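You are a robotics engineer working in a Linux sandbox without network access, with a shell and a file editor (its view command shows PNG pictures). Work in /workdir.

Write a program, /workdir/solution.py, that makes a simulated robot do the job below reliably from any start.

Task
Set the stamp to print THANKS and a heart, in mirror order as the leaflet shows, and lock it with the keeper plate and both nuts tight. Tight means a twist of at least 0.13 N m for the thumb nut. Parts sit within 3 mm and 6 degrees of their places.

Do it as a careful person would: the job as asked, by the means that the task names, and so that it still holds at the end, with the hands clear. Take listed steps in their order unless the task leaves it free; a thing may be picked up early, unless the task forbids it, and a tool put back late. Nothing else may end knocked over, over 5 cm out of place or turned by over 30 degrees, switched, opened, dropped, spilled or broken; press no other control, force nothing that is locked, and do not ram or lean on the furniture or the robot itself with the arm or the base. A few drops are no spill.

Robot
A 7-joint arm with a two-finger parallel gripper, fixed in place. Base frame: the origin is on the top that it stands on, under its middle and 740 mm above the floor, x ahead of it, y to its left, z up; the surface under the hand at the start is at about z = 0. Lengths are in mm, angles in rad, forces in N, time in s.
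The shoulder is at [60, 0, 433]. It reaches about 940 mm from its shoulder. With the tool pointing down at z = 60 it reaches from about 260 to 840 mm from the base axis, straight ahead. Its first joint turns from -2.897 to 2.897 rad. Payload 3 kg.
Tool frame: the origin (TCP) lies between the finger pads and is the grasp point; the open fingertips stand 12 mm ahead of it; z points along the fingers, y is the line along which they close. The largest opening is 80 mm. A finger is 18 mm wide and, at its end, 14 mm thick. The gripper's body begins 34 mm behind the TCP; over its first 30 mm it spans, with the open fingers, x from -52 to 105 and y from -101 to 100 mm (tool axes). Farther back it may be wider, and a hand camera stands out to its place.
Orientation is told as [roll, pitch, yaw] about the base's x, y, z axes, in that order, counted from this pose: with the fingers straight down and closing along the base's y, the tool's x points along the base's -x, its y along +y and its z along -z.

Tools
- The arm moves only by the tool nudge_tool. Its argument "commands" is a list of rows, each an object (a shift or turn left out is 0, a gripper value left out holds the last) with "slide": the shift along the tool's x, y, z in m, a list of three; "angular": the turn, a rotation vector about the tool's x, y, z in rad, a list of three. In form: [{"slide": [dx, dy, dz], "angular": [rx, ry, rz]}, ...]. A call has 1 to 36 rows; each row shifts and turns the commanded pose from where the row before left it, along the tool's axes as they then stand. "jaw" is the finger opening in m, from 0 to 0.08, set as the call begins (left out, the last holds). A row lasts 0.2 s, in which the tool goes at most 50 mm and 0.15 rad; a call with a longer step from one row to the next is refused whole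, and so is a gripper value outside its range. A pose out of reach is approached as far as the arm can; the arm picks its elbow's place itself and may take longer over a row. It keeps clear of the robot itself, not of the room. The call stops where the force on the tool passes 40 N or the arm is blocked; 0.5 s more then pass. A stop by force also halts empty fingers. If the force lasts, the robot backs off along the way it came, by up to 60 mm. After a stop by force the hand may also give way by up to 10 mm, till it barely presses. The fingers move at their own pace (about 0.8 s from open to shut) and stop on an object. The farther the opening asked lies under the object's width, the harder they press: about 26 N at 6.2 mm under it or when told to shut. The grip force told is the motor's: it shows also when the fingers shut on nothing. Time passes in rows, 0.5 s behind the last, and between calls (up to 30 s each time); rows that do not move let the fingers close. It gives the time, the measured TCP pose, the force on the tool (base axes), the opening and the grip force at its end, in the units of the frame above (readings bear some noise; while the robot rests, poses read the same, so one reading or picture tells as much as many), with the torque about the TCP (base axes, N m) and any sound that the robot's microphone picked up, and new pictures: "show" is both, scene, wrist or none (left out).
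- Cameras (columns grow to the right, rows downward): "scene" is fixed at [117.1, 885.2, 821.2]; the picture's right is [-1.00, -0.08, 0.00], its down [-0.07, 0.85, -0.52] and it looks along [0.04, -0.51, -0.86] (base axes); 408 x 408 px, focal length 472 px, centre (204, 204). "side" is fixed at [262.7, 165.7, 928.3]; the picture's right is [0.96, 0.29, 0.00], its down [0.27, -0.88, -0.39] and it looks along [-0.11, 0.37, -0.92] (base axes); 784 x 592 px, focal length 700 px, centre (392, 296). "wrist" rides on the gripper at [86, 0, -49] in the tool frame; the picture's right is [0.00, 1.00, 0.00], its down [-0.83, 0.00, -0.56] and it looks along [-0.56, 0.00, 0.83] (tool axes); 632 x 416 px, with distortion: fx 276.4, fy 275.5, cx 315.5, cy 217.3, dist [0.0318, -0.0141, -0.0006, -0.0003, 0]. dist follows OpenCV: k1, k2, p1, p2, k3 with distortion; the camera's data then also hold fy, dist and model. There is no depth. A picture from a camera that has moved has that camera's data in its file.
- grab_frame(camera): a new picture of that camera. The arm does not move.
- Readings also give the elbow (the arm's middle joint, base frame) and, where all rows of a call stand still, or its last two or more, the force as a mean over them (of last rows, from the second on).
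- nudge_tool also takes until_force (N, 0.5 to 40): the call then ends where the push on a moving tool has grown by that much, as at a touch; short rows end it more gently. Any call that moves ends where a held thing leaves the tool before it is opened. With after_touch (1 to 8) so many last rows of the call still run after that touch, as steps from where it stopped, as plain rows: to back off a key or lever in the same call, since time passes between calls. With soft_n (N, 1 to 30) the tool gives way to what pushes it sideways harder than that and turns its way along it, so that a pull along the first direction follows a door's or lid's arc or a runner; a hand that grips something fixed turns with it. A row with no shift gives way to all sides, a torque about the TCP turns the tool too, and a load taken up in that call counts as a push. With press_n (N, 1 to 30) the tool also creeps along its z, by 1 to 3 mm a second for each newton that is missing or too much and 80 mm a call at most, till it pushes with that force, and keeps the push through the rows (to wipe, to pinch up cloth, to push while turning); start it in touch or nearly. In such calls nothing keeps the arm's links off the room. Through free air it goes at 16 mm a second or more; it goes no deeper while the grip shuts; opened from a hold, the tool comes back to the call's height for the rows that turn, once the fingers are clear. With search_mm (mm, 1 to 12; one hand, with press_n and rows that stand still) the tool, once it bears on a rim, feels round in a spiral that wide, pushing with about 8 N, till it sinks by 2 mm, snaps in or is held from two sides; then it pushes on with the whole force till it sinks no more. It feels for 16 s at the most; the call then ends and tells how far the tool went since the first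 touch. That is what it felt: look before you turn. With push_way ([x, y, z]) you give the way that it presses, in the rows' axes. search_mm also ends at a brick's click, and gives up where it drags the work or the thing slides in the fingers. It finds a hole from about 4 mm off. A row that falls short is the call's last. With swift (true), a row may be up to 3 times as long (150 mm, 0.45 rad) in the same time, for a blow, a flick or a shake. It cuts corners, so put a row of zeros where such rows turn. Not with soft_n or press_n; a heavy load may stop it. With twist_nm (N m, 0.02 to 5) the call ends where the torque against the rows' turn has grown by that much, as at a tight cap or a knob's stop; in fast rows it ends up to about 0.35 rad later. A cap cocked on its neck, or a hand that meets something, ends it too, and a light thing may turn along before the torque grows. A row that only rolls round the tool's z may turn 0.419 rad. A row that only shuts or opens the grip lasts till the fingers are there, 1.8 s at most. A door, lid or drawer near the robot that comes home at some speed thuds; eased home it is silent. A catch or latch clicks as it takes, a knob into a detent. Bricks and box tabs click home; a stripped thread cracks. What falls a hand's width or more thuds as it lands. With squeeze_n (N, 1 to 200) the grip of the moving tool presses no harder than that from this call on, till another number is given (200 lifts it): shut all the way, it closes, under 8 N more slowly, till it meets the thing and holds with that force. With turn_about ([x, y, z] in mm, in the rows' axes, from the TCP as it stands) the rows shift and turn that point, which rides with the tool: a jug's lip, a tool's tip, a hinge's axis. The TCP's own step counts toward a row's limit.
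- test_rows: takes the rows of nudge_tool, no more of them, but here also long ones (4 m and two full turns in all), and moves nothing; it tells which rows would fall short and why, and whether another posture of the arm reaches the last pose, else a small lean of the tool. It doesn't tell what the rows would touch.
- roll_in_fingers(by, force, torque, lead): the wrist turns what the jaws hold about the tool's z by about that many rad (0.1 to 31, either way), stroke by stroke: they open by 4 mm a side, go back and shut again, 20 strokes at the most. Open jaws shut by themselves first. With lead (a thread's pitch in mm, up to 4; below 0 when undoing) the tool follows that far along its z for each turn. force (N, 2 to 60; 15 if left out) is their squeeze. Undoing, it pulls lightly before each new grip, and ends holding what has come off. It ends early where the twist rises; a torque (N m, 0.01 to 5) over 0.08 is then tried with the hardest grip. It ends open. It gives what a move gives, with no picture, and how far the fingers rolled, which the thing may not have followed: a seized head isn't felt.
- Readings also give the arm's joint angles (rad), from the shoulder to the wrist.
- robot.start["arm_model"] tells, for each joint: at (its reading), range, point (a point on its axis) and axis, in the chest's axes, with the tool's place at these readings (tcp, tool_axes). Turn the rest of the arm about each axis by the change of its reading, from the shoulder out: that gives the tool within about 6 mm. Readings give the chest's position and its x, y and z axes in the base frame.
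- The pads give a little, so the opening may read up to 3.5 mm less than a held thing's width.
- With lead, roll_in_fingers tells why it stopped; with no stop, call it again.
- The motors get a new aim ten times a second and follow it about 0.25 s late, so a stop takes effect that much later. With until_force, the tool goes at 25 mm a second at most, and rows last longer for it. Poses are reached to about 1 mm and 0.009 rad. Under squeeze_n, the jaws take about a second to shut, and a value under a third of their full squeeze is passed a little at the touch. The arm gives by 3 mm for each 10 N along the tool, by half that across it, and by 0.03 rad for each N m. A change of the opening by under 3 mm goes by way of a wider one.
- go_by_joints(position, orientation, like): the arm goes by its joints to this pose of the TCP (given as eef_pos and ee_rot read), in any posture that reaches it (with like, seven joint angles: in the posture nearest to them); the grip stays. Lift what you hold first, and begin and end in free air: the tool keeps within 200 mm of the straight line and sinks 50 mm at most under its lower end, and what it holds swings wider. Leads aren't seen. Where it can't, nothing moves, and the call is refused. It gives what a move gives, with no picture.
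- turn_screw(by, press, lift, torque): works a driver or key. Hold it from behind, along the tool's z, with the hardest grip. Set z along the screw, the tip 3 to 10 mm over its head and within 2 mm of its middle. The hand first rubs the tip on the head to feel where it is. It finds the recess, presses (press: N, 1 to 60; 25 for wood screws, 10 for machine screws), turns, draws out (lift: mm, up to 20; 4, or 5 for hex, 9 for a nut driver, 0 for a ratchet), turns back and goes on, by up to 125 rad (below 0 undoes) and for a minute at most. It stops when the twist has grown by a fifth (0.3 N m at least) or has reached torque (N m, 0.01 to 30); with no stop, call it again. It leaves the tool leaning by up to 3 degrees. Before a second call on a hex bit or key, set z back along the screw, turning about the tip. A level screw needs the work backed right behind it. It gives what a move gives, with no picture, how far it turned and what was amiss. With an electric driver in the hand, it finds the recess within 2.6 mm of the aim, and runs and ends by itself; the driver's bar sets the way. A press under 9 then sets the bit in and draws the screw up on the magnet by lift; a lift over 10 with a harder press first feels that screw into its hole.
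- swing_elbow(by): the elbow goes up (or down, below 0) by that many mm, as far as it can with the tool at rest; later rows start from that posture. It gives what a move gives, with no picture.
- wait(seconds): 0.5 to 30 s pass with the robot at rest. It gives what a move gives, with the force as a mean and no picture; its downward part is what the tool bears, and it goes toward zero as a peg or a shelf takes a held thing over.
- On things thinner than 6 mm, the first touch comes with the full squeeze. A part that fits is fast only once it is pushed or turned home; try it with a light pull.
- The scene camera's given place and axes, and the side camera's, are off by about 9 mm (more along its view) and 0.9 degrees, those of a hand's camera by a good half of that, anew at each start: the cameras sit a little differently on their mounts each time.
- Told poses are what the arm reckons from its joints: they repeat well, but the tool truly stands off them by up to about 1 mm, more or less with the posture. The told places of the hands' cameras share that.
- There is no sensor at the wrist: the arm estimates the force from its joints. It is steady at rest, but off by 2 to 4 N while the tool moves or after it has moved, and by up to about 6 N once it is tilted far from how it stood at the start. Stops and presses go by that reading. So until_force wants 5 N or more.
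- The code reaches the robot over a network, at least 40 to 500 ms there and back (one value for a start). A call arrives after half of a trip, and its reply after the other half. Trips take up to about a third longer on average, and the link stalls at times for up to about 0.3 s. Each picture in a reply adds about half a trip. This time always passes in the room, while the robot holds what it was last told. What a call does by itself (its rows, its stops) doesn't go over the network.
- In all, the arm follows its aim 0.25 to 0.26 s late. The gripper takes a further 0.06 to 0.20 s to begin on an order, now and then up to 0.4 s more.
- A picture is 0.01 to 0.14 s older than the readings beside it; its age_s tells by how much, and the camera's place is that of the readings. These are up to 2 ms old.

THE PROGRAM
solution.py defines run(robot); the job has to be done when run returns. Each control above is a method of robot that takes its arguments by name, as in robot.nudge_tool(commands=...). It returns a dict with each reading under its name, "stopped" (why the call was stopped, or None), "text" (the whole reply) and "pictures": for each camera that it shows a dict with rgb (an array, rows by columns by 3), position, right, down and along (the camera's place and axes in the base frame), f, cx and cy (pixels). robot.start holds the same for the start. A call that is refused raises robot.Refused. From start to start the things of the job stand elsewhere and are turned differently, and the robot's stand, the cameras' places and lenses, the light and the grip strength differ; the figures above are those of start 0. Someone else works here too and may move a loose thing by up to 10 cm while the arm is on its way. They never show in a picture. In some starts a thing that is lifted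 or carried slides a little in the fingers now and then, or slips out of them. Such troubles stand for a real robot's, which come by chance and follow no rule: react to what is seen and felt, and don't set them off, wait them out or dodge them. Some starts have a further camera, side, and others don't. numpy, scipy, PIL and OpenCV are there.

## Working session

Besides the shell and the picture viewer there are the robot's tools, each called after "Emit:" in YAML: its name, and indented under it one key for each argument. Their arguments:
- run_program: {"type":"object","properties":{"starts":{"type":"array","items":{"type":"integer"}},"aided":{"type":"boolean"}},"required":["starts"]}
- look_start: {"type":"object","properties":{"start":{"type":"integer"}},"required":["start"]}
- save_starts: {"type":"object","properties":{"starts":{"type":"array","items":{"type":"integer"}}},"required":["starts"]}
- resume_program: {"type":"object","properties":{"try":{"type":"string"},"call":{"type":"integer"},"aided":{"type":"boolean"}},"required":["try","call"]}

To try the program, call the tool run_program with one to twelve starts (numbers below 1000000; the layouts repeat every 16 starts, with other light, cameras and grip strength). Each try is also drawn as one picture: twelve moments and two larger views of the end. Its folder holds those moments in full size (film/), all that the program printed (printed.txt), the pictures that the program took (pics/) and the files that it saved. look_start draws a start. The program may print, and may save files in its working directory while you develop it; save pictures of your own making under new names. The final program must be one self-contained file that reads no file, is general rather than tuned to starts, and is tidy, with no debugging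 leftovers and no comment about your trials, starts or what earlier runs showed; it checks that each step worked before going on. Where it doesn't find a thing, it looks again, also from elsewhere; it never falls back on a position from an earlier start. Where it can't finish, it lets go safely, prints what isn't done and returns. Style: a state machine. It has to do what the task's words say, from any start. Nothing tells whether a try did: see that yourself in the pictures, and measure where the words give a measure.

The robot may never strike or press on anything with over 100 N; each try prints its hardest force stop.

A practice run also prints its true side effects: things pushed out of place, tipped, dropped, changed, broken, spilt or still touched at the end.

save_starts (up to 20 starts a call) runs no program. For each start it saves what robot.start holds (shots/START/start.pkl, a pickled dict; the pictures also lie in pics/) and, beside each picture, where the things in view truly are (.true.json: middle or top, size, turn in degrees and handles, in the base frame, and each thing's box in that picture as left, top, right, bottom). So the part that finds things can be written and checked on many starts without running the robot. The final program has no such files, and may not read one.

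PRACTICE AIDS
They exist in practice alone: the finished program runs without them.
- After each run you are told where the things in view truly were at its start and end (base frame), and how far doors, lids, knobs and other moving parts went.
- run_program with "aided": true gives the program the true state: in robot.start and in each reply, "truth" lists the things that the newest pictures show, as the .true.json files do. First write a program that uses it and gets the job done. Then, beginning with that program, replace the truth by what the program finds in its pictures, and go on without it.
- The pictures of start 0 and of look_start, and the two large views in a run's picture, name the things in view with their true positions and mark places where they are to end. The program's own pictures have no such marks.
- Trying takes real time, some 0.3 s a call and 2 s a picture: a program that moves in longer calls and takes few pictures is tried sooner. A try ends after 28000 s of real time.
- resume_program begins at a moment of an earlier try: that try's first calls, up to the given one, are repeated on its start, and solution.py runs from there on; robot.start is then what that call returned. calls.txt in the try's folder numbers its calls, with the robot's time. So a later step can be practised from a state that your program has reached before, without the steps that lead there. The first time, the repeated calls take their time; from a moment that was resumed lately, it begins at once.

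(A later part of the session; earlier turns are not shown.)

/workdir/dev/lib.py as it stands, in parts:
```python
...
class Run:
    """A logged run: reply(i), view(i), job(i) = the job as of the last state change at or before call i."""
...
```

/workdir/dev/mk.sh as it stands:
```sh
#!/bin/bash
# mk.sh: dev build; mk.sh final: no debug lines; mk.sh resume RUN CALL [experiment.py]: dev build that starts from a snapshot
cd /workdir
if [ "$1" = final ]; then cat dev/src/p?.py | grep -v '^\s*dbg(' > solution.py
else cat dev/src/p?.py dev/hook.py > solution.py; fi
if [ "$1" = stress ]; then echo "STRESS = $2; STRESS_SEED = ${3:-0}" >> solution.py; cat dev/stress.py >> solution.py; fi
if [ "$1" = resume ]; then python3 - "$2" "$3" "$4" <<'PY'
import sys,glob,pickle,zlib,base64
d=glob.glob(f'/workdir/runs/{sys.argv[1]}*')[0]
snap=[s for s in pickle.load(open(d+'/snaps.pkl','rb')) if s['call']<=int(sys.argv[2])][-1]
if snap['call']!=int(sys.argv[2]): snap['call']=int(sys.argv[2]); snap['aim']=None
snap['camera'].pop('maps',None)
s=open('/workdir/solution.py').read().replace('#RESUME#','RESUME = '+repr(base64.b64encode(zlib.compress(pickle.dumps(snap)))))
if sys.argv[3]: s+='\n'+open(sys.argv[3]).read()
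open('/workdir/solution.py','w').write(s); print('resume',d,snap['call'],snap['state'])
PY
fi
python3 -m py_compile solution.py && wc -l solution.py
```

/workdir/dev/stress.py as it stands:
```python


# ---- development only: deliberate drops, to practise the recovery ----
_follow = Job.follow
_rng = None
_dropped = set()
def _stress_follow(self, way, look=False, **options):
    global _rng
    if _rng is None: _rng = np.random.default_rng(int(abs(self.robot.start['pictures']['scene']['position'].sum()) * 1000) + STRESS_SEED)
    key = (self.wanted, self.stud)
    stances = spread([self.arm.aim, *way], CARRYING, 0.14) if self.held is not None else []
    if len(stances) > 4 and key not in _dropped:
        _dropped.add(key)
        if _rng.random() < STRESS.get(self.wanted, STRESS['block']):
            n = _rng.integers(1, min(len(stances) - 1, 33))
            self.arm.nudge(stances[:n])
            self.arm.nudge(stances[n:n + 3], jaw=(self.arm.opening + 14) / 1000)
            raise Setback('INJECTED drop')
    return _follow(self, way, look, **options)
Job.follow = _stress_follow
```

```bash
cd /workdir; sed -n 800,1073p dev/src/p4.py; cat dev/hook.py
```

```text
    def free_places(self):
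        """Spots of bare table near the frame, the handiest first."""
        grid, room = self.bare
        points = grid.points(self.room.table)[(room > 30).ravel()][::7]
        radius = norm((points - SHOULDER)[:, :2], axis=1)
        spare = distance(points + 5 * Z, self.obstacles())
        cost = 0.6 * norm(points - self.frame.place, axis=1) + 0.6 * norm(points - self.arm.stance[:3], axis=1) \
            - 3 * np.minimum(spare, 80) - np.minimum(distance(points + 60 * Z, self.room.solids), 150)
        usable = (radius > 360) & (radius < 680) & (spare > 42)
        return points[usable][np.argsort(cost[usable])]

    def aside_stances(self):
        """Stances that set the held part on bare table, as upright as the hand can tilt it, and
        such that it can be gripped for its place from there."""
        pitch, tilt = righting(self.held)
        grid, room = self.bare
        front = self.front(self.arm.opening + 18, 8)
        points = np.vstack([front, HAND])
        for point, turn in itertools.product(self.free_places()[:400:8], (0, 0.6, -0.6, 1.3, -1.3, 2.2, -2.2)):
            yaw = self.arm.stance[5] + turn + azimuth(point) - azimuth(self.arm.stance)
            stance = np.r_[point, 0, pitch, yaw]
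            heights = apply(pose_of(stance), points)[:, 2] - self.room.table
            stance = raised(stance, max(-heights[:len(front)].min(), 4.5 - heights[len(front):].min()))
            low = apply(pose_of(stance), points)
            if grid.read(room, low[low[:, 2] < self.room.table + 26]).min() < 6 \
                    or self.room.slack(stance, front) < 0 or self.clearance(stance, points) < 6:
                continue
            stood = Thing(self.part.name, stood_up(pose_of(stance) @ self.held, self.room.table))
            held, self.held = self.held, None
            handy = tilt > 0.75 or any(self.grip_options(stood, only_direct=True))
            self.held = held
            if handy:
                yield stance

    def put_aside(self):
        """Sets the held part down on a free spot, to grip it anew."""
        stance, way = self.first_way(itertools.islice(self.aside_stances(), 12),
                                     lambda stance: (raised(stance, 45), [stance, backed(stance, 70)]))
        if way is None:
            raise Setback('no free spot')
        dbg('   aside', stance, np.degrees(righting(self.held)[1]))
        self.follow([*way, raised(stance, 14)])
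        spare = apply(pose_of(stance), HAND)[:, 2].min() - self.room.table - 3
        self.arm.feel((0, 0, -14 - min(spare, 8)), 5)
        self.release(self.arm.opening + 18)
        self.lose(self.part.middle)
        view = self.draw_back(55, look=True)
        if self.part is not self.plate:
            self.note(view)
        self.spot = (self.last_seen, 180) if tilt_of(self.part.pose) > 0.7 else None
        return State.CHOOSE if self.spot is None else State.EXAMINE

    # -- states: building ---------------------------------------------------------------------

    def lower(self, lookout, entry, depth):
        """Measures the load and the frame from an offset to the load's place, goes to the entry
        offset and lowers it to a touch. Returns its height over its place, or None if it did not
        get down to a depth and has to be tried again."""
        name = self.part.name

        def shifted(stance, offset):
            return stance + np.r_[self.frame.pose[:3, :3] @ offset, 0, 0, 0]

        def stance_at(offset):
            pose = self.frame.pose @ self.place_of(name) @ upright(*offset, turn)
            return stance_of(pose @ inv(self.held), stance[5])

        stances = self.stances_at_place(name, self.held)[:4]
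        stance, way = self.first_way(stances, lambda s: (shifted(s, lookout), [raised(s, lookout[2]), s]))
        if way is None:
            self.out_of_reach += stances
            raise Setback('no way for the hand to the frame')
        turn = np.pi / 6 * round(yaw_of(inv(self.frame.pose) @ pose_of(stance) @ self.held) * 6 / np.pi)
        view = self.follow(way, look=True)
        self.check_load(view)
        if not self.refit_frame(view):
            self.locate_frame()
            return None
        entry = np.add(entry, (*AIMS[self.attempts], 0))
        self.follow([stance_at((*entry[:2], max(lookout[2] - 8, entry[2])))])
        self.arm.settle(stance_at(entry))
        self.arm.feel((0, 0, -entry[2] - 6), 6)
        off = twist_of(inv(self.frame.pose @ self.place_of(name)) @ self.arm.pose @ self.held)
        dbg('   down', off * (1, 1, 1, 57, 57, 57), self.arm.reply['ft_force'], self.arm.reply['stopped'] is not None)
        if off[2] < depth:
            return off[2]
        self.arm.move([stance_at(entry)], SLOW)
        self.attempts += 1
        if self.attempts == len(AIMS):
            raise Setback('the part does not go down into its place')
        return None

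    def set_block(self):
        """Lowers the block into the pocket beside the row, slides it up and checks the row."""
        name, index = self.part.name, GLYPHS.index(self.part.name)
        gap, clear = (0, 28) if name == GLYPHS[-1] else (ENTRY_GAP, 9)
        if gap and index:
            gap += max(self.place_of(GLYPHS[index - 1])[0, 3] - self.built[GLYPHS[index - 1]][0, 3], 0)
        if self.lower((-gap, 0, 38), (-gap, 0, clear), 3.7) is None:
            return State.SET_BLOCK
        if gap:
            snug = self.frame.pose @ self.place_of(name) @ rigid(SNUG * X)
            home = (snug - self.arm.pose @ self.held)[:2, 3] + self.arm.stance[:2]
            self.arm.move([np.r_[home, self.arm.stance[2] + 0.7, self.arm.aim[3:]]], SLOW)
            self.arm.settle(np.r_[home, self.arm.aim[2:]])
        self.release(33)
        self.built[name] = self.place_of(name)
        return self.begin_step() if self.check_work(self.draw_back(60, look=True)) else State.CHOOSE

    def set_plate(self):
        """Lowers the plate over the blocks and the studs, and checks that it lies flat."""
        if self.lower((0, -60, 38), (0, 0, 22), 3) is None:
            return State.SET_PLATE
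        self.release(56)
        self.lose(self.plate.place)
        return self.begin_step() if self.plate_is_set(self.draw_back(90, look=True)) else State.SEARCH

    def set_nut(self):
        """Sets the nut on its stud. One that slides down without meeting the thread is turned over."""
        height = self.lower((0, 0, 22), (0, 0, 7), 1.9)
        if height is None:
            return State.SET_NUT
        if height < -3.5:
            self.held = self.held @ NUT_OVER
            raise Setback('the nut does not take the thread this way up')
        self.release(NUT_OPENING)
        self.built[self.stud] = self.place_of('nut')
        return State.RUN_DOWN

    def at_nut(self, yaw, lower=0.0):
        height = max(self.built[self.stud][2, 3] - lower, NUT_SEAT)
        return np.r_[apply(self.frame.pose, (self.stud, 0, height + NUT_HOLD)), 0, 0, yaw]

    def swing(self):
        """The lowest and the highest yaw between which the hand turns freely round the nut."""
        yaws = azimuth(self.at_nut(0)) + np.arange(2.8, -1.45, -0.1)
        stances, skeleton = [self.at_nut(yaw) for yaw in yaws], self.arm.skeleton
        path = skeleton.foresee(self.arm.joints, between(self.arm.stance, stances[0], 22, 0.08) + stances)
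        spares, gaps = skeleton.leeway(path[-len(yaws):], self.room)
        slacks = np.min([[self.room.slack(s, self.front()) for s in stances], 300 * (spares - 0.2), gaps + 3], 0)
        for floor in (0, LEAST_SLACK / 2):
            free = slacks > floor
            runs = np.split(np.arange(len(yaws)), np.nonzero(np.diff(free))[0] + 1)
            widest = max(runs, key=lambda run: free[run].sum())
            if free[widest].sum() >= 15:
                return yaws[widest[-1]], yaws[widest[0]]
        self.unwind()
        raise Setback('no room to turn the nut')

    def open_round_nut(self, yaw):
        """Brings the open fingers round the nut on its stud, and measures how far down it is."""
        if norm(self.arm.stance[:3] - self.at_nut(yaw)[:3]) > 14:
            if not self.refit_frame(self.go(raised(self.at_nut(yaw), 30), look=True, jaw=NUT_OPENING / 1000)):
                self.locate_frame()
                raise Setback('the frame has moved')
            self.arm.settle(raised(self.at_nut(yaw), 14))
            if self.arm.feel((0, 0, -14), 7):
                raise Setback('the fingers met something on the way down')
        self.arm.settle(self.at_nut(self.arm.aim[5]), 1.2)
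        view = self.arm.move([np.r_[self.arm.aim[:5], yaw]], look=True, turn=0.4)
        if not self.refit_frame(view):
            self.locate_frame()
            raise Setback('the frame has moved')
        nut = Thing('nut', self.frame.pose @ self.built[self.stud])
        seen = fit([view], nut, (0.3, 0.3, 3, 0.01, 0.01, 0.01), reach=5)
        dbg('   nut', apply(inv(self.frame.pose), seen.pose[:3, 3]), seen.support)
        if seen.support < 0.6:
            self.lose(nut.place)
            del self.built[self.stud]
            raise Setback('the nut is not on the stud')
        self.built[self.stud] = rigid((self.stud, 0, seen.pose[2, 3] - self.frame.place[2]))
        self.arm.settle(self.at_nut(yaw))

    def run_down(self):
        """Spins the nut down its stud by one stroke, in a grip that slips once it is seated."""
        low, high = self.swing()
        self.open_round_nut(high)
        travel = THREAD_PITCH * (high - low) / (2 * np.pi)
        self.arm.jaws(0, squeeze_n=LIGHT_GRIP)
        self.arm.move([self.arm.aim + self.at_nut(low, travel + 0.3) - self.at_nut(high)], turn=0.3)
        self.arm.jaws(NUT_OPENING)
        self.heights.append(self.built[self.stud][2, 3] - NUT_SEAT)
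        stalled = len(self.heights) > 2 and self.heights[-3] - self.heights[-1] < 0.7 * travel
        self.effort += 8 * stalled
        return State.TIGHTEN if self.heights[-1] < (2 if stalled else travel - 0.15) else State.RUN_DOWN

    def twist_on(self, look=False):
        """Turns the hand a little clockwise and returns the twist that it then bears."""
        self.arm.nudge([self.arm.aim - (0, 0, 0, 0, 0, TWIST_STEP)], show='wrist' if look else 'none')
        return self.arm.reply['wrist_torque'][2]

    def tighten(self):
        """Twists the nut until the fingers slip round it. Each time its knurl bites, it wedges them
        apart; the twist is greatest there, so there it is measured and there the fingers let go.
        The arm reads it only roughly, but it is at least what that wedging takes."""
        low, high = self.swing()
        self.open_round_nut(high)
        idle = np.mean([self.twist_on() for _ in range(10)])
        self.open_round_nut(high)
        self.arm.jaws(0, squeeze_n=TWIST_GRIP)
        frame_yaw, widths, biting = yaw_of(self.frame.pose), [self.arm.opening], False
        for count in range(int((high - low) / TWIST_STEP)):
            reading = self.twist_on(look=count % 4 == 3) - idle
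            if count % 4 == 3:
                self.refit_frame(View(self.camera, self.arm.reply))
            widths.append(self.arm.opening)
            biting = widths[-1] > widths[-2] + 0.2 and widths[-2] < min(widths[-5:]) + 0.2 and count > 1
            self.bites += [reading] * biting
            wedging = self.arm.reply['grip_force'] * np.diff(widths).max() / 1000 / TWIST_STEP
            twist = max(np.mean(self.bites), wedging) if len(self.bites) >= 3 else 0
            if abs(wrap(yaw_of(self.frame.pose) - frame_yaw)) > 0.06 \
                    or (biting and (twist > TIGHT + 0.025 or self.arm.aim[5] < low + 0.95)):
                break
        self.arm.jaws(NUT_OPENING)
        dbg('   twist', idle, np.array(self.bites), np.array(widths), wedging)
        self.effort += 4
        if not biting or not twist:
            return State.TIGHTEN if self.bites else State.RUN_DOWN
        if twist < TIGHT and len(self.bites) < 12:
            return State.TIGHTEN
        self.twists[self.stud] = twist
        self.draw_back(50)
        return self.begin_step()

    def inspect(self):
        """Takes the hand away and looks the finished stamp over."""
        wrong = self.verify(self.locate_frame())
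        for key in wrong:
            print(f'Not done: {name_of(key)} does not seem to be in its place.')
        for key, twist in self.twists.items():
            print(f'Twist on {name_of(key)}: about {twist:.2f} N m' + ' - it may not be tight' * int(twist < TIGHT))
        if not wrong:
            print('The stamp is set and locked.')
        return State.END

    # -- states: when things go wrong ---------------------------------------------------------

    def recover(self):
        """Finds out whether the part is still in the fingers, and gets the hand clear."""
        if self.bare is None:
            return State.SURVEY
        among_things = self.arm.stance[2] < self.room.table + 55
        if self.held is not None:
            self.lose((self.arm.pose @ self.held)[:3, 3])
            self.arm.jaws(0)
            if self.arm.opening < 4 or (among_things and 'left the tool' in self.trouble):
                dbg('   DROPPED', self.arm.pose @ self.held[:, 3])
                self.held, self.spot = None, (self.last_seen, 245)
        if self.held is None and among_things and self.arm.opening > 2:
            self.arm.jaws(self.arm.opening + 10)
        self.lift()
        if 'out of reach' in self.trouble:
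            self.unwind()
        if self.held is not None:
            return State.PUT_ASIDE
        return State.CHOOSE if self.spot is None else State.EXAMINE

    def give_up(self):
        """Sets down what the hand holds, takes it away and says what is not done."""
        print('Not done:', ', '.join(map(name_of, self.steps_left())) or 'the last check')
        for _ in range(8):
            if self.held is None or self.arm.feel((0, 0, -60), 5):
                break
        self.arm.jaws(self.arm.opening + 10)
        self.draw_back(60)
        return State.END


def name_of(key):
    return {STUD_X: 'the first nut', -STUD_X: 'the second nut', 'plate': 'the plate'}.get(key, f'the {key} block')


def run(robot):
    Job(robot).run()


# ---- development hook ----
import pickle as _pickle, time as _time, traceback as _tb, os as _os, json as _json, io as _io
class _Logged:
    def __init__(s, robot):
        s._r = robot; s.Refused = robot.Refused; s.start = robot.start; s.log = []; s.base = 0; s._add('start', {}, robot.start)
    def _add(s, name, kw, reply):
        r = dict(reply)
        if r.get('pictures'):
            r['pictures'] = {c: {**p, 'rgb': cv2.imencode('.png', p['rgb'])[1]} for c, p in r['pictures'].items() if c == 'wrist'}
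        s.log.append((name, kw, r))
    def __getattr__(s, name):
        f = getattr(s._r, name)
        def call(**kw):
            try: reply = f(**kw)
            except s.Refused as e:
                s.log.append((name, kw, str(e))); raise
            s._add(name, kw, reply); return reply
        return call
_LOG = _JOB = None
_SNAPS = []
def _plain(x):
    if isinstance(x, (Thing, Grip)): return {'__c': type(x).__name__, 'id': id(x), 'd': _plain(vars(x))}
    if isinstance(x, Grid): return {'__c': 'Grid', 'id': id(x), 'd': dict(vars(x))}
    if isinstance(x, dict): return {k: _plain(v) for k, v in x.items()}
    if isinstance(x, (list, tuple)): return type(x)(_plain(v) for v in x)
    if isinstance(x, np.ndarray): return x.copy() if x.size < 1000 else x
    if isinstance(x, set): return set(x)
    return x
def _revive(x, seen):
    if isinstance(x, dict) and '__c' in x:
        if x['id'] not in seen:
            o = seen[x['id']] = object.__new__(globals()[x['__c']]); o.__dict__.update(_revive(x['d'], seen))
        return seen[x['id']]
    if isinstance(x, dict) and type(x) is dict: return {k: _revive(v, seen) for k, v in x.items()}
    if isinstance(x, (list, tuple)): return type(x)(_revive(v, seen) for v in x)
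    return x
def _snapshot(job, state):
    return dict(call=_LOG.base + len(_LOG.log) - 1, state=state, aim=job.arm.aim.copy(), skeleton=vars(job.arm.skeleton), camera=_plain(vars(job.camera)), room=_plain(vars(job.room)),
                job=_plain({k: v for k, v in vars(job).items() if k not in ('robot', 'arm', 'room', 'camera', 'pairs')}))
def _restore(job, snap):
    seen = {}
    vars(job.camera).update(snap['camera']); vars(job.room).update(_revive(snap['room'], seen)); vars(job).update(_revive(snap['job'], seen))
    vars(job.arm.skeleton).update(snap.get('skeleton', {}))
    if snap['aim'] is not None: job.arm.aim = snap['aim']
def dbg(*a):
    if _LOG is None: print(*[np.round(x, 2) if isinstance(x, (np.ndarray, float, np.floating)) else x for x in a]); return
    if a[0] == 'STATE': _SNAPS.append(_snapshot(_JOB, a[1]))
    with open('dbg.txt', 'a') as f:
        print(f'[{_LOG.base + len(_LOG.log)-1}]', *[np.round(x, 2) if isinstance(x, (np.ndarray, float, np.floating)) else x for x in a], file=f)
RESUME = None
#RESUME#
def run(robot):
    global _LOG, _JOB
    np.set_printoptions(precision=2, suppress=True, linewidth=200)
    _LOG = _Logged(robot)
    try:
        if RESUME is None:
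            _JOB = Job(_LOG); _JOB.run()
        else:
            import base64, zlib
            snap = _pickle.loads(zlib.decompress(base64.b64decode(RESUME)))
            _LOG.base = snap['call']
            Camera.__init__ = Skeleton.__init__ = lambda s, reading: None
            _JOB = Job(_LOG); _restore(_JOB, snap)
            vars(_JOB.camera)['maps'] = cv2.initUndistortRectifyMap(_JOB.camera.lens, np.array([0.0318, -0.0141, -0.0006, -0.0003, 0]), None, _JOB.camera.lens, _JOB.camera.size, cv2.CV_32FC1)
            if 'experiment' in globals(): experiment(_JOB)
            else: _JOB.run(State[snap['state']])
    except Exception: dbg(_tb.format_exc()); raise
    finally:
        _pickle.dump(_LOG.log, open('log.pkl', 'wb')); _pickle.dump(_SNAPS, open('snaps.pkl', 'wb'))
```

```bash
cd /workdir; dev/mk.sh
```

```text
2307 solution.py
```

Emit:
run_program:
  starts: [44,46,48,49,50,51,52,53]

```text
start 44: the program ran to its end; ended at 673 s after 454 calls; force stops 0; side effects: none; picture: runs/032_start44/film.png
truly, at the start (base frame, mm): stamp frame middle [217.0, 573.0, 14.0], turned 50.0 degrees; letter t block middle [111.0, 610.0, 13.0], turned -15.0 degrees; letter h block middle [558.0, 578.0, 13.0], turned 103.0 degrees; letter a block middle [39.0, 502.0, 13.0], turned 99.0 degrees; letter n block middle [435.0, 659.0, 13.0], turned -17.0 degrees; letter k block middle [66.0, 403.0, 13.0], turned 37.0 degrees; letter s block middle [370.0, 489.0, 13.0], turned -82.0 degrees; heart block middle [304.0, 725.0, 13.0], turned 76.0 degrees; keeper plate middle [309.0, 531.0, 15.0], turned 47.0 degrees; thumb nut middle [199.0, 379.0, 6.0], turned 39.0 degrees; thumb nut middle [487.0, 471.0, 6.0], turned -20.0 degrees;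 tall diamond tile middle [50.0, 289.0, 11.0], turned 47.0 degrees; plate rest middle [309.0, 531.0, 6.0], turned 47.0 degrees; low diamond tile middle [-6.0, 346.0, 7.0], turned 38.0 degrees; tall diamond tile middle [-63.0, 402.0, 11.0], turned 50.0 degrees; tall diamond tile middle [-21.0, 218.0, 11.0], turned 53.0 degrees
truly, at the end (base frame, mm): stamp frame middle [218.0, 573.0, 14.0], turned 50.0 degrees; letter t block middle [253.0, 615.0, 21.0], turned 50.0 degrees; letter h block middle [242.0, 602.0, 21.0], turned -130.0 degrees; letter a block middle [230.0, 588.0, 21.0], turned 50.0 degrees; letter n block middle [219.0, 574.0, 21.0], turned -130.0 degrees; letter k block middle [207.0, 560.0, 21.0], turned 50.0 degrees; letter s block middle [195.0, 546.0, 21.0], turned -130.0 degrees; heart block middle [183.0, 531.0, 21.0], turned 50.0 degrees; keeper plate middle [218.0, 573.0, 16.0], turned 50.0 degrees; thumb nut middle [154.0, 496.0, 24.0], turned 35.0 degrees; thumb nut middle [282.0, 650.0, 24.0], turned -10.0 degrees; plate rest middle [309.0, 531.0, 6.0], turned 47.0 degrees; leaflet middle [48.0, 776.0, 133.0], turned 45.0 degrees; tall diamond tile middle [-63.0, 402.0, 11.0], turned 50.0 degrees; tall diamond tile middle [50.0, 289.0, 11.0], turned 47.0 degrees; low diamond tile middle [-77.0, 275.0, 7.0], turned 41.0 degrees
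SET_BLOCK (A): stopped in row 8: the held thing left the tool; the commanded pose is now the measured one
Twist on the first nut: about 0.22 N m
Twist on the second nut: about 0.20 N m
The stamp is set and locked.

start 46: the program ran to its end; ended at 831 s after 539 calls; force stops 0; side effects: none; picture: runs/032_start46/film.png
truly, at the start (base frame, mm): stamp frame middle [574.0, 249.0, 14.0], turned 5.0 degrees; letter t block middle [402.0, 267.0, 13.0], turned -155.0 degrees; letter h block middle [765.0, 193.0, 13.0], turned 61.0 degrees; letter a block middle [768.0, 135.0, 13.0], turned -125.0 degrees; letter n block middle [720.0, 97.0, 13.0], turned -161.0 degrees; letter k block middle [440.0, 348.0, 13.0], turned -114.0 degrees; letter s block middle [708.0, 155.0, 13.0], turned -167.0 degrees; heart block middle [344.0, 350.0, 13.0], turned 156.0 degrees; keeper plate middle [560.0, 116.0, 15.0], turned 2.0 degrees; thumb nut middle [357.0, 242.0, 6.0], turned -169.0 degrees; thumb nut middle [659.0, 325.0, 6.0], turned -122.0 degrees; tall diamond tile middle [240.0, 329.0, 11.0], turned 5.0 degrees; low diamond tile middle [140.0, 329.0, 7.0], turned 3.0 degrees; low diamond tile middle [240.0, 249.0, 7.0], turned -7.0 degrees; leaflet middle [-20.0, 483.0, 133.0], turned 0.0 degrees; low diamond tile middle [140.0, 249.0, 7.0], turned -4.0 degrees
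truly, at the end (base frame, mm): stamp frame middle [577.0, 248.0, 14.0], turned 5.0 degrees; letter t block middle [631.0, 253.0, 21.0], turned 5.0 degrees; letter h block middle [613.0, 251.0, 21.0], turned -175.0 degrees; letter a block middle [595.0, 250.0, 21.0], turned 5.0 degrees; letter n block middle [577.0, 248.0, 21.0], turned 5.0 degrees; letter k block middle [559.0, 247.0, 21.0], turned 5.0 degrees; letter s block middle [541.0, 245.0, 21.0], turned 5.0 degrees; heart block middle [523.0, 244.0, 21.0], turned 5.0 degrees; keeper plate middle [576.0, 249.0, 16.0], turned 5.0 degrees; thumb nut middle [477.0, 239.0, 24.0], turned 167.0 degrees; thumb nut middle [676.0, 256.0, 24.0], turned -144.0 degrees; plate rest middle [560.0, 115.0, 6.0], turned 2.0 degrees; leaflet middle [585.0, 495.0, 133.0], turned 1.0 degrees; low diamond tile middle [240.0, 249.0, 7.0], turned -7.0 degrees; tall diamond tile middle [240.0, 169.0, 11.0], turned 2.0 degrees; tall diamond tile middle [240.0, 329.0, 11.0], turned 5.0 degrees
SET_PLATE (plate): stopped in row 4: the held thing left the tool; the commanded pose is now the measured one
Twist on the first nut: about 0.21 N m
Twist on the second nut: about 0.39 N m
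The stamp is set and locked.

start 48: the program ran to its end; ended at 675 s after 441 calls; force stops 0; side effects: none; picture: runs/032_start48/film.png
truly, at the start (base frame, mm): stamp frame middle [55.0, 495.0, 14.0], turned 43.0 degrees; letter t block middle [-93.0, 341.0, 13.0], turned 156.0 degrees; letter h block middle [274.0, 478.0, 13.0], turned 168.0 degrees; letter a block middle [-121.0, 439.0, 13.0], turned 164.0 degrees; letter n block middle [357.0, 388.0, 13.0], turned -107.0 degrees; letter k block middle [-59.0, 397.0, 13.0], turned -144.0 degrees; letter s block middle [190.0, 709.0, 13.0], turned 139.0 degrees; heart block middle [-78.0, 479.0, 13.0], turned -110.0 degrees; keeper plate middle [77.0, 392.0, 15.0], turned 44.0 degrees; thumb nut middle [-31.0, 513.0, 6.0], turned -39.0 degrees; thumb nut middle [329.0, 608.0, 6.0], turned -148.0 degrees; leaflet middle [-104.0, 669.0, 133.0], turned 42.0 degrees; tall diamond tile middle [-240.0, 296.0, 11.0], turned 50.0 degrees; low diamond tile middle [-183.0, 240.0, 7.0], turned 38.0 degrees; plate rest middle [77.0, 392.0, 6.0], turned 44.0 degrees; tall diamond tile middle [-127.0, 183.0, 11.0], turned 47.0 degrees
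truly, at the end (base frame, mm): stamp frame middle [56.0, 496.0, 14.0], turned 43.0 degrees; letter t block middle [97.0, 533.0, 21.0], turned 42.0 degrees; letter h block middle [83.0, 521.0, 21.0], turned 42.0 degrees; letter a block middle [70.0, 509.0, 21.0], turned 42.0 degrees; letter n block middle [57.0, 496.0, 21.0], turned -138.0 degrees; letter k block middle [44.0, 484.0, 21.0], turned 42.0 degrees; letter s block middle [30.0, 472.0, 21.0], turned 42.0 degrees; heart block middle [17.0, 460.0, 21.0], turned 42.0 degrees; keeper plate middle [56.0, 496.0, 16.0], turned 42.0 degrees; thumb nut middle [130.0, 563.0, 24.0], turned -50.0 degrees; thumb nut middle [-17.0, 428.0, 24.0], turned -161.0 degrees; plate rest middle [77.0, 392.0, 6.0], turned 44.0 degrees; leaflet middle [-104.0, 669.0, 133.0], turned 42.0 degrees; low diamond tile middle [-183.0, 240.0, 7.0], turned 38.0 degrees; tall diamond tile middle [-240.0, 296.0, 11.0], turned 50.0 degrees
Twist on the first nut: about 0.30 N m
Twist on the second nut: about 0.16 N m
The stamp is set and locked.

start 49: the program ran to its end; ended at 761 s after 504 calls; force stops 0; side effects: none; picture: runs/032_start49/film.png
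truly, at the start (base frame, mm): stamp frame middle [347.0, 314.0, 14.0], turned -1.0 degrees; letter t block middle [55.0, 478.0, 13.0], turned -177.0 degrees; letter h block middle [306.0, 102.0, 13.0], turned -112.0 degrees; letter a block middle [163.0, 390.0, 13.0], turned 40.0 degrees; letter n block middle [443.0, 67.0, 13.0], turned 151.0 degrees; letter k block middle [338.0, 386.0, 13.0], turned -47.0 degrees; letter s block middle [579.0, 265.0, 13.0], turned -158.0 degrees; heart block middle [256.0, 396.0, 13.0], turned 113.0 degrees; keeper plate middle [343.0, 217.0, 15.0], turned 3.0 degrees; thumb nut middle [146.0, 297.0, 6.0], turned 129.0 degrees; thumb nut middle [503.0, 344.0, 6.0], turned 102.0 degrees; plate rest middle [343.0, 217.0, 6.0], turned 3.0 degrees; leaflet middle [364.0, 546.0, 133.0], turned 2.0 degrees
truly, at the end (base frame, mm): stamp frame middle [348.0, 314.0, 14.0], turned -1.0 degrees; letter t block middle [403.0, 313.0, 21.0], turned -1.0 degrees; letter h block middle [385.0, 313.0, 21.0], turned 179.0 degrees; letter a block middle [367.0, 314.0, 21.0], turned -1.0 degrees; letter n block middle [349.0, 314.0, 21.0], turned -1.0 degrees; letter k block middle [331.0, 314.0, 21.0], turned -1.0 degrees; letter s block middle [313.0, 314.0, 21.0], turned -1.0 degrees; heart block middle [294.0, 315.0, 21.0], turned -1.0 degrees; keeper plate middle [348.0, 314.0, 16.0], turned -1.0 degrees; thumb nut middle [248.0, 315.0, 24.0], turned 101.0 degrees; thumb nut middle [448.0, 312.0, 24.0], turned 85.0 degrees; plate rest middle [343.0, 218.0, 6.0], turned 3.0 degrees; leaflet middle [364.0, 546.0, 133.0], turned 2.0 degrees; low diamond tile middle [-10.0, 299.0, 7.0], turned -7.0 degrees; tall diamond tile middle [-10.0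, 379.0, 11.0], turned 5.0 degrees; tall diamond tile middle [-10.0, 219.0, 11.0], turned 2.0 degrees
Twist on the first nut: about 0.35 N m
Twist on the second nut: about 0.31 N m
The stamp is set and locked.

start 50: the program ran to its end; ended at 928 s after 581 calls; force stops 0; side effects: none; picture: runs/032_start50/film.png
truly, at the start (base frame, mm): stamp frame middle [158.0, 600.0, 14.0], turned -131.0 degrees; letter t block middle [241.0, 556.0, 13.0], turned -173.0 degrees; letter h block middle [310.0, 734.0, 13.0], turned -26.0 degrees; letter a block middle [41.0, 433.0, 13.0], turned -29.0 degrees; letter n block middle [460.0, 638.0, 13.0], turned 47.0 degrees; letter k block middle [-49.0, 389.0, 13.0], turned 9.0 degrees; letter s block middle [245.0, 802.0, 13.0], turned -144.0 degrees; keeper plate middle [297.0, 470.0, 15.0], turned 28.0 degrees; thumb nut middle [183.0, 314.0, 6.0], turned 31.0 degrees; thumb nut middle [294.0, 610.0, 6.0], turned 128.0 degrees; leaflet middle [-24.0, 683.0, 133.0], turned 52.0 degrees; tall diamond tile middle [-134.0, 332.0, 11.0], turned 50.0 degrees; low diamond tile middle [-77.0, 275.0, 7.0], turned 38.0 degrees; tall diamond tile middle [-21.0, 218.0, 11.0], turned 47.0 degrees; low diamond tile middle [-204.0, 261.0, 7.0], turned 48.0 degrees; low diamond tile middle [-148.0, 204.0, 7.0], turned 41.0 degrees
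truly, at the end (base frame, mm): stamp frame middle [159.0, 600.0, 14.0], turned -131.0 degrees; letter t block middle [195.0, 641.0, 21.0], turned 49.0 degrees; letter h block middle [183.0, 628.0, 21.0], turned -131.0 degrees; letter a block middle [171.0, 614.0, 21.0], turned 49.0 degrees; letter n block middle [159.0, 601.0, 21.0], turned -131.0 degrees; letter k block middle [147.0, 587.0, 21.0], turned 49.0 degrees; letter s block middle [136.0, 573.0, 21.0], turned -131.0 degrees; heart block middle [123.0, 559.0, 21.0], turned 49.0 degrees; keeper plate middle [158.0, 601.0, 16.0], turned 49.0 degrees; thumb nut middle [93.0, 524.0, 24.0], turned 0.0 degrees; thumb nut middle [224.0, 675.0, 24.0], turned 90.0 degrees; leaflet middle [-24.0, 683.0, 133.0], turned 52.0 degrees; plate rest middle [298.0, 470.0, 6.0], turned 28.0 degrees; tall diamond tile middle [-134.0, 332.0, 11.0], turned 50.0 degrees; low diamond tile middle [-77.0, 275.0, 7.0], turned 38.0 degrees; tall diamond tile middle [-21.0, 218.0, 11.0], turned 47.0 degrees
Twist on the first nut: about 0.29 N m
Twist on the second nut: about 0.36 N m
The stamp is set and locked.

start 51: the program ran to its end; ended at 881 s after 598 calls; force stops 0; side effects: none; picture: runs/032_start51/film.png
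truly, at the start (base frame, mm): stamp frame middle [143.0, 507.0, 14.0], turned 42.0 degrees; letter t block middle [41.0, 533.0, 13.0], turned -180.0 degrees; letter h block middle [391.0, 646.0, 13.0], turned -44.0 degrees; letter a block middle [91.0, 578.0, 13.0], turned 70.0 degrees; letter n block middle [313.0, 340.0, 13.0], turned 70.0 degrees; letter k block middle [-62.0, 420.0, 13.0], turned 164.0 degrees; letter s block middle [247.0, 681.0, 13.0], turned -140.0 degrees; heart block middle [-24.0, 463.0, 13.0], turned 39.0 degrees; keeper plate middle [263.0, 486.0, 15.0], turned 39.0 degrees; thumb nut middle [340.0, 406.0, 6.0], turned 139.0 degrees; thumb nut middle [129.0, 632.0, 6.0], turned 128.0 degrees; tall diamond tile middle [-134.0, 332.0, 11.0], turned 50.0 degrees; low diamond tile middle [-77.0, 275.0, 7.0], turned 38.0 degrees; low diamond tile middle [-204.0, 261.0, 7.0], turned 48.0 degrees; low diamond tile middle [-148.0, 204.0, 7.0], turned 41.0 degrees; tall diamond tile middle [-21.0, 218.0, 11.0], turned 47.0 degrees
truly, at the end (base frame, mm): stamp frame middle [142.0, 505.0, 14.0], turned 41.0 degrees; letter t block middle [184.0, 541.0, 21.0], turned 40.0 degrees; letter h block middle [170.0, 529.0, 21.0], turned -140.0 degrees; letter a block middle [156.0, 517.0, 21.0], turned 40.0 degrees; letter n block middle [142.0, 506.0, 21.0], turned 40.0 degrees; letter k block middle [129.0, 494.0, 21.0], turned 40.0 degrees; letter s block middle [115.0, 482.0, 21.0], turned 40.0 degrees; heart block middle [100.0, 470.0, 21.0], turned 41.0 degrees; keeper plate middle [142.0, 505.0, 16.0], turned 40.0 degrees; thumb nut middle [66.0, 440.0, 24.0], turned 124.0 degrees; thumb nut middle [218.0, 570.0, 24.0], turned 78.0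 degrees; plate rest middle [262.0, 486.0, 6.0], turned 39.0 degrees; leaflet middle [-7.0, 709.0, 133.0], turned 52.0 degrees; low diamond tile middle [-77.0, 275.0, 7.0], turned 38.0 degrees; tall diamond tile middle [-134.0, 332.0, 11.0], turned 50.0 degrees; tall diamond tile middle [-21.0, 218.0, 11.0], turned 47.0 degrees
APPROACH (heart): stopped in row 1: the arm was blocked (arm near the robot's body); the commanded pose is now the measured one
Twist on the first nut: about 0.32 N m
Twist on the second nut: about 0.27 N m
The stamp is set and locked.

start 52: the program ran to its end; ended at 866 s after 570 calls; force stops 0; side effects: none; picture: runs/032_start52/film.png
truly, at the start (base frame, mm): stamp frame middle [32.0, 437.0, 14.0], turned 46.0 degrees; letter t block middle [-325.0, 448.0, 13.0], turned -48.0 degrees; letter h block middle [194.0, 573.0, 13.0], turned 34.0 degrees; letter a block middle [-83.0, 440.0, 13.0], turned 18.0 degrees; letter n block middle [252.0, 517.0, 13.0], turned 23.0 degrees; letter k block middle [-108.0, 259.0, 13.0], turned 15.0 degrees; letter s block middle [121.0, 563.0, 13.0], turned -119.0 degrees; heart block middle [33.0, 535.0, 13.0], turned -166.0 degrees; keeper plate middle [119.0, 367.0, 15.0], turned 46.0 degrees; thumb nut middle [-159.0, 334.0, 6.0], turned 20.0 degrees; thumb nut middle [254.0, 417.0, 6.0], turned -65.0 degrees; tall diamond tile middle [-275.0, 261.0, 11.0], turned 50.0 degrees; low diamond tile middle [-219.0, 204.0, 7.0], turned 38.0 degrees; tall diamond tile middle [-162.0, 148.0, 11.0], turned 47.0 degrees; leaflet middle [-85.0, 665.0, 133.0], turned 49.0 degrees; plate rest middle [119.0, 367.0, 6.0], turned 46.0 degrees
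truly, at the end (base frame, mm): stamp frame middle [35.0, 436.0, 14.0], turned 46.0 degrees; letter t block middle [73.0, 476.0, 21.0], turned 46.0 degrees; letter h block middle [60.0, 463.0, 21.0], turned 46.0 degrees; letter a block middle [48.0, 450.0, 21.0], turned 46.0 degrees; letter n block middle [36.0, 437.0, 21.0], turned 46.0 degrees; letter k block middle [23.0, 424.0, 21.0], turned 46.0 degrees; letter s block middle [11.0, 411.0, 21.0], turned -134.0 degrees; heart block middle [-3.0, 398.0, 21.0], turned 46.0 degrees; keeper plate middle [35.0, 437.0, 16.0], turned 46.0 degrees; thumb nut middle [104.0, 509.0, 24.0], turned -21.0 degrees; thumb nut middle [-34.0, 364.0, 24.0], turned -108.0 degrees; plate rest middle [118.0, 367.0, 6.0], turned 46.0 degrees; leaflet middle [-85.0, 665.0, 133.0], turned 49.0 degrees; low diamond tile middle [-219.0, 204.0, 7.0], turned 38.0 degrees; tall diamond tile middle [-162.0, 148.0, 11.0], turned 47.0 degrees; tall diamond tile middle [-275.0, 261.0, 11.0], turned 50.0 degrees
Twist on the first nut: about 0.29 N m
Twist on the second nut: about 0.20 N m
The stamp is set and locked.

start 53: the program ran to its end; ended at 958 s after 520 calls; force stops 0; side effects: none; picture: runs/032_start53/film.png
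truly, at the start (base frame, mm): stamp frame middle [46.0, 396.0, 14.0], turned 40.0 degrees; letter t block middle [-37.0, 253.0, 13.0], turned 125.0 degrees; letter h block middle [84.0, 559.0, 13.0], turned 173.0 degrees; letter a block middle [32.0, 502.0, 13.0], turned 128.0 degrees; letter n block middle [142.0, 576.0, 13.0], turned 42.0 degrees; letter k block middle [203.0, 235.0, 13.0], turned -129.0 degrees; letter s block middle [315.0, 370.0, 13.0], turned 165.0 degrees; heart block middle [-18.0, 448.0, 13.0], turned -23.0 degrees; keeper plate middle [165.0, 344.0, 15.0], turned 43.0 degrees; thumb nut middle [-92.0, 277.0, 6.0], turned 74.0 degrees; thumb nut middle [215.0, 503.0, 6.0], turned -5.0 degrees; leaflet middle [-120.0, 587.0, 133.0], turned 44.0 degrees; plate rest middle [165.0, 344.0, 6.0], turned 43.0 degrees; tall diamond tile middle [-240.0, 226.0, 11.0], turned 50.0 degrees
truly, at the end (base frame, mm): stamp frame middle [48.0, 395.0, 14.0], turned 40.0 degrees; letter t block middle [90.0, 431.0, 21.0], turned 40.0 degrees; letter h block middle [76.0, 420.0, 21.0], turned 40.0 degrees; letter a block middle [62.0, 408.0, 21.0], turned 40.0 degrees; letter n block middle [49.0, 396.0, 21.0], turned 40.0 degrees; letter k block middle [35.0, 385.0, 21.0], turned 40.0 degrees; letter s block middle [21.0, 373.0, 21.0], turned 40.0 degrees; heart block middle [7.0, 361.0, 21.0], turned 40.0 degrees; keeper plate middle [48.0, 396.0, 16.0], turned 40.0 degrees; thumb nut middle [-28.0, 331.0, 24.0], turned 26.0 degrees; thumb nut middle [124.0, 460.0, 24.0], turned -42.0 degrees; plate rest middle [165.0, 344.0, 6.0], turned 43.0 degrees; leaflet middle [-120.0, 587.0, 133.0], turned 44.0 degrees; low diamond tile middle [-183.0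, 169.0, 7.0], turned 38.0 degrees; tall diamond tile middle [-240.0, 226.0, 11.0], turned 50.0 degrees
Twist on the first nut: about 0.17 N m
Twist on the second nut: about 0.19 N m
The stamp is set and locked.
```

```bash
cd /workdir; grep -n -B14 -A14 SETBACK runs/032_start51/dbg.txt | cut -c1-220; cat dev/calls.py; cat dev/sum.sh
```

```text
190-[181] STATE APPROACH heart 312.4
191-[182]    grip [-24.6  466.03  22.34   0.    -0.12   2.26] False 17.7 35.7 8.94 1 1.43
192-[183]    measure heart [-24.04 464.71   0.36] 37.5 0.0 0.85
193-[183]    measure heart [-24.05 464.69   0.35] 37.69 0.0 0.83
194-[183]    lumps []
195-[183] STATE GRIP heart 315.3
196-[188]    shut [ 0.16  0.11  0.05 -0.    0.    0.  ] 17.2 37.1
197-[188] STATE PUT_ASIDE heart 322.9
198-[189]    aside [ -1.09 372.2   22.4    0.    -0.12   2.21] 0.0
199-[193]    measure heart [  0.78 370.69   0.35] 37.33 0.0 0.79
200-[193]    lumps []
201-[193] STATE CHOOSE heart 330.1
202-[193] STATE APPROACH heart 330.1
203-[194]    grip [ -0.81 369.48  21.35   0.     0.     0.65] True 21.7 39.7 0.59 1 24.8
204:[195] SETBACK stopped in row 1: the arm was blocked (arm near the robot's body); the commanded pose is now the measured one
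205-[195] STATE RECOVER heart 331.6
206-[196] STATE CHOOSE heart 332.9
207-[198]    refit frame [ 0.24 -0.46 -0.    0.   -0.   -0.01] 0.9
208-[198]    refit frame [ 0. -0.  0.  0. -0. -0.] 0.9
209-[198]    built T [55.08  0.47  8.    0.   -0.    0.06] 0.53 0.97
210-[198]    built H [36.84  0.32  8.    0.    0.   -0.38] 0.6 0.95
211-[198]    built A [19.22 -0.34  8.   -0.   -0.   -1.02] 0.63 0.9
212-[198]    built N [ 0.54  0.25  8.    0.    0.   -0.78] 0.76 0.96
213-[198]    built K [-17.32   0.19   8.    -0.    -0.    -0.27] 0.37 0.97
214-[198]    built S [-35.73   0.32   8.    -0.    -0.     0.7 ] 0.83 0.97
215-[198] STATE APPROACH heart 334.8
216-[199]    grip [ -0.81 369.48  21.35   0.     0.     0.65] True 21.7 39.7 0.59 1 24.8
217-[200]    measure heart [  1.78 370.68   0.35] 36.64 0.0 0.82
218-[200]    measure heart [  1.76 370.67   0.35] 36.86 0.0 0.84
from lib import *
R=Run(sys.argv[1])
for k in range(int(sys.argv[2]),int(sys.argv[3])+1):
    n,kw,r=R.log[k-R.base]
    if isinstance(r,str): print(k,n,'REFUSED',r[:200]); continue
    if n=='test_rows': print(k,n,len(kw['commands']),{a:str(b)[:260] for a,b in r.items() if a not in('text','stopped','pictures','clock') and ('fall' in a or 'post' in a)})
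    else: print(k,n,len(kw.get('commands',[])),r['eef_pos'],r['ee_rot'],r['joint angles'],r['elbow'],r['ft_force'],(r['stopped'] or '')[:50],[str(r[a])[:150] for a in r if 'reach' in a])
#!/bin/bash
# summary of a batch of runs
for d in $(ls -d /workdir/runs/$1* | sort -V); do echo "== $(basename $d) $(grep STATE $d/dbg.txt | tail -1)"; grep "SETBACK\|DROPPED\|Error\|STATE SEARCH" $d/dbg.txt | cut -c1-${3:-110} | head -${2:-6}; done
```

View /workdir/runs/032_start51/film.png

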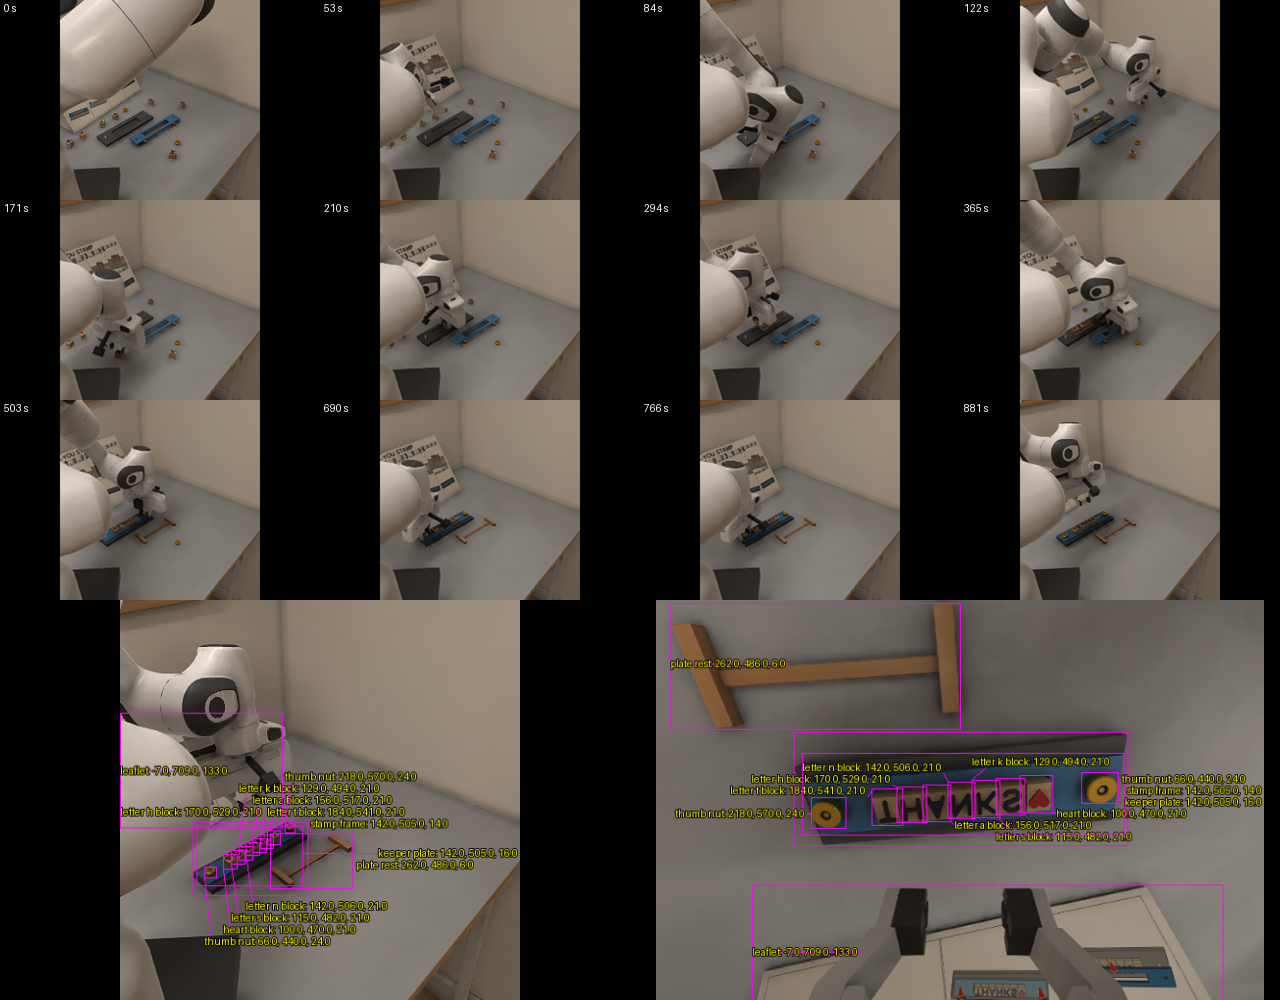

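```bash
cd /workdir/dev; python3 calls.py 032_start51 190 200 | cut -c1-300; python3 - <<'E'
from lib import *
R=Run('032_start51')
for k in (193,195):
    n,kw,r=R.log[k]
    print(kw); print(r['text'][:900])
E
grep -l "arm near the robot" /workdir/runs/*/printed.txt; ./sum.sh 032
```

```text
190 nudge_tool 11 [0.1, 372.2, 36.6] [-0.003, -0.124, 2.212] [-0.745, -0.742, 2.735, 2.423, 1.929, 0.3, -2.032] [-115.9, 207.0, 615.0] [-1.4, -0.6, -0.7]  []
191 nudge_tool 9 [-0.6, 372.6, 22.3] [-0.003, -0.124, 2.212] [-0.735, -0.794, 2.731, 2.393, 1.969, 0.323, -2.053] [-124.1, 210.9, 601.0] [0.0, -0.5, 0.6] stopped in row 8: the force on the tool changed by []
192 nudge_tool 1 [-0.5, 372.6, 22.2] [-0.003, -0.124, 2.212] [-0.735, -0.794, 2.731, 2.391, 1.97, 0.323, -2.054] [-124.1, 210.9, 601.0] [-0.1, -0.6, 0.6]  []
193 nudge_tool 3 [3.6, 367.8, 76.4] [-0.001, -0.124, 2.212] [-0.66, -0.614, 2.646, 2.527, 1.794, 0.298, -1.915] [-107.0, 178.9, 648.9] [-0.7, 0.1, -1.4]  []
194 test_rows 4 {}
195 nudge_tool 13 [3.5, 367.8, 76.2] [-0.001, -0.124, 2.212] [-0.656, -0.616, 2.642, 2.527, 1.796, 0.3, -1.915] [-108.2, 179.0, 649.2] [-0.2, -0.1, -1.4] stopped in row 1: the arm was blocked (arm near th []
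196 nudge_tool 3 [5.1, 365.1, 96.0] [-0.001, -0.124, 2.212] [-0.637, -0.543, 2.618, 2.574, 1.712, 0.279, -1.85] [-95.9, 167.0, 666.9] [-0.5, -0.3, -1.0]  []
197 test_rows 2 {}
198 nudge_tool 6 [141.9, 506.4, 139.0] [-0.002, 0.147, 2.18] [-0.726, -0.815, 2.224, 2.189, 0.871, 0.738, -1.299] [-94.1, 225.1, 613.0] [-1.1, -0.8, -1.5]  []
199 test_rows 4 {}
200 nudge_tool 13 [-0.2, 369.2, 71.4] [0.003, -0.001, 0.647] [-0.719, -0.613, 2.721, 2.529, 1.419, 0.239, 0.01] [-100.9, 186.0, 648.0] [-0.8, -0.5, -1.1]  []
{'commands': [{'slide': [0.0, -0.0, -0.0275], 'angular': [-3.4477902185106803e-18, -6.8855850215861604e-18, -3.2834383018389234e-17]}, {'slide': [-0.0, -0.0, -0.0275], 'angular': [-3.4477902185106803e-18, -6.8855850215861604e-18, -3.2834383018389234e-17]}, {'slide': [0, 0, 0]}], 'show': 'wrist'}
clock: 330.1
eef_pos: [3.6, 367.8, 76.4]
ee_rot: [-0.001, -0.124, 2.212]
ft_force: [-0.7, 0.1, -1.4]
wrist_torque: [0.2, 0.16, -0.1]
grip_width: 35.2
grip_force: 0.1
joint angles: [-0.66, -0.614, 2.646, 2.527, 1.794, 0.298, -1.915]
elbow: [-107.0, 178.9, 648.9]
joints allow a turn about the tool's z of: [4.014, 0.0]
chest position: [0.0, -0.1, 433.0]
chest axes: [[1.0, 0.0, 0.0], [0.0, 1.0, 0.0], [0.0, 0.0, 1.0]]
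{'commands': [{'slide': [-0.0003, 0.0002, 0.0005], 'angular': [0.015167636728617219, 0.010689961452026452, 0.12909722807391943]}, {'slide': [-0.0003, 0.0002, 0.0005], 'angular': [0.0138325210080285, 0.010658087197186692, 0.129252314772587]}, {'slide': [-0.0003, 0.0002, 0.0005], 'angular': [0.012495901564452972, 0.010626103282760667, 0.12939358955232838]}, {'slide': [-0.0002, 0.0003, 0.0005], 'angular': [0.011157921117635397, 0.010594020032246387, 0.1295210375591607]}, {'slide': [-0.0002, 0.0003, 0.0005], 'angular': [0.009818722532667572, 0.010561847786730971, 0.12963464541977732]}, {'slide': [-0.0002, 0.0004, 0.0004], 'angular': [0.008478448804734001, 0.010529596903046433, 0.12973440124298166]}, {'slide': [-0.0001, 0.0003, 0.0005], 'angular': [0.007137243043843397, 0.010497277751922955, 0.1298202946209695]}, {'slide': [-0.0001, 0.0004, 0.0005], 'angular': [0.005795248459547858, 0.010464900716140535, 0.12989231663044096]}, {'slide': [-0.0, 0.0004, 0.0004], 'angular': [0.004452608345651457, 0.010432476188677998, 0.12995045983356243]}, {'slide': [-0.0, 0.0004, 0.0005], 'angular': [0.003109466064909961, 0.01040001457086155, 0.1299947182787638]}, {'slide': [0.0001, 0.0004, 0.0004], 'angular': [0.0017659650337228916, 0.010367526270511086, 0.130025087501379]}, {'slide': [0.0001, 0.0004, 0.0005], 'angular': [0.00042224870682012013, 0.010335021700086173, 0.1300415645241246]}, {'slide': [0, 0, 0]}], 'jaw': np.float64(0.039700000000000006), 'show': 'wrist'}
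clock: 331.6
eef_pos: [3.5, 367.8, 76.2]
ee_rot: [-0.001, -0.124, 2.212]
ft_force: [-0.2, -0.1, -1.4]
wrist_torque: [0.22, 0.07, -0.2]
grip_width: 40.2
grip_force: 0.1
joint angles: [-0.656, -0.616, 2.642, 2.527, 1.796, 0.3, -1.915]
elbow: [-108.2, 179.0, 649.2]
joints allow a turn about the tool's z of: [4.014, 0.0]
chest position: [0.0, -0.1, 433.0]
chest axes: [[1.0, 0.0, 0.0], [0.0, 1.0, 0.0], [0.0, 0.0, 1.0]]
stops so far: 1
stopped in row 1: the arm was blocked (arm near the robot's body); the commanded pose is now the measured one
/workdir/runs/032_start51/printed.txt
== 032_start44 [452] STATE INSPECT nut 670.5
[63] SETBACK stopped in row 8: the held thing left the tool; the commanded pose is now the measured one
[64]    DROPPED [135.5  545.93  46.15   1.  ]
== 032_start46 [537] STATE INSPECT nut 829.2
[183] SETBACK stopped in row 4: the held thing left the tool; the commanded pose is now the measured one
[184]    DROPPED [561.82 126.31  47.45   1.  ]
== 032_start48 [439] STATE INSPECT nut 673.5
== 032_start49 [502] STATE INSPECT nut 759.2
== 032_start50 [579] STATE INSPECT nut 926.0
== 032_start51 [596] STATE INSPECT nut 877.5
[195] SETBACK stopped in row 1: the arm was blocked (arm near the robot's body); the commanded pose is now the
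== 032_start52 [568] STATE INSPECT nut 863.2
[418] STATE SEARCH nut 648.7
== 032_start53 [518] STATE INSPECT nut 955.9
```

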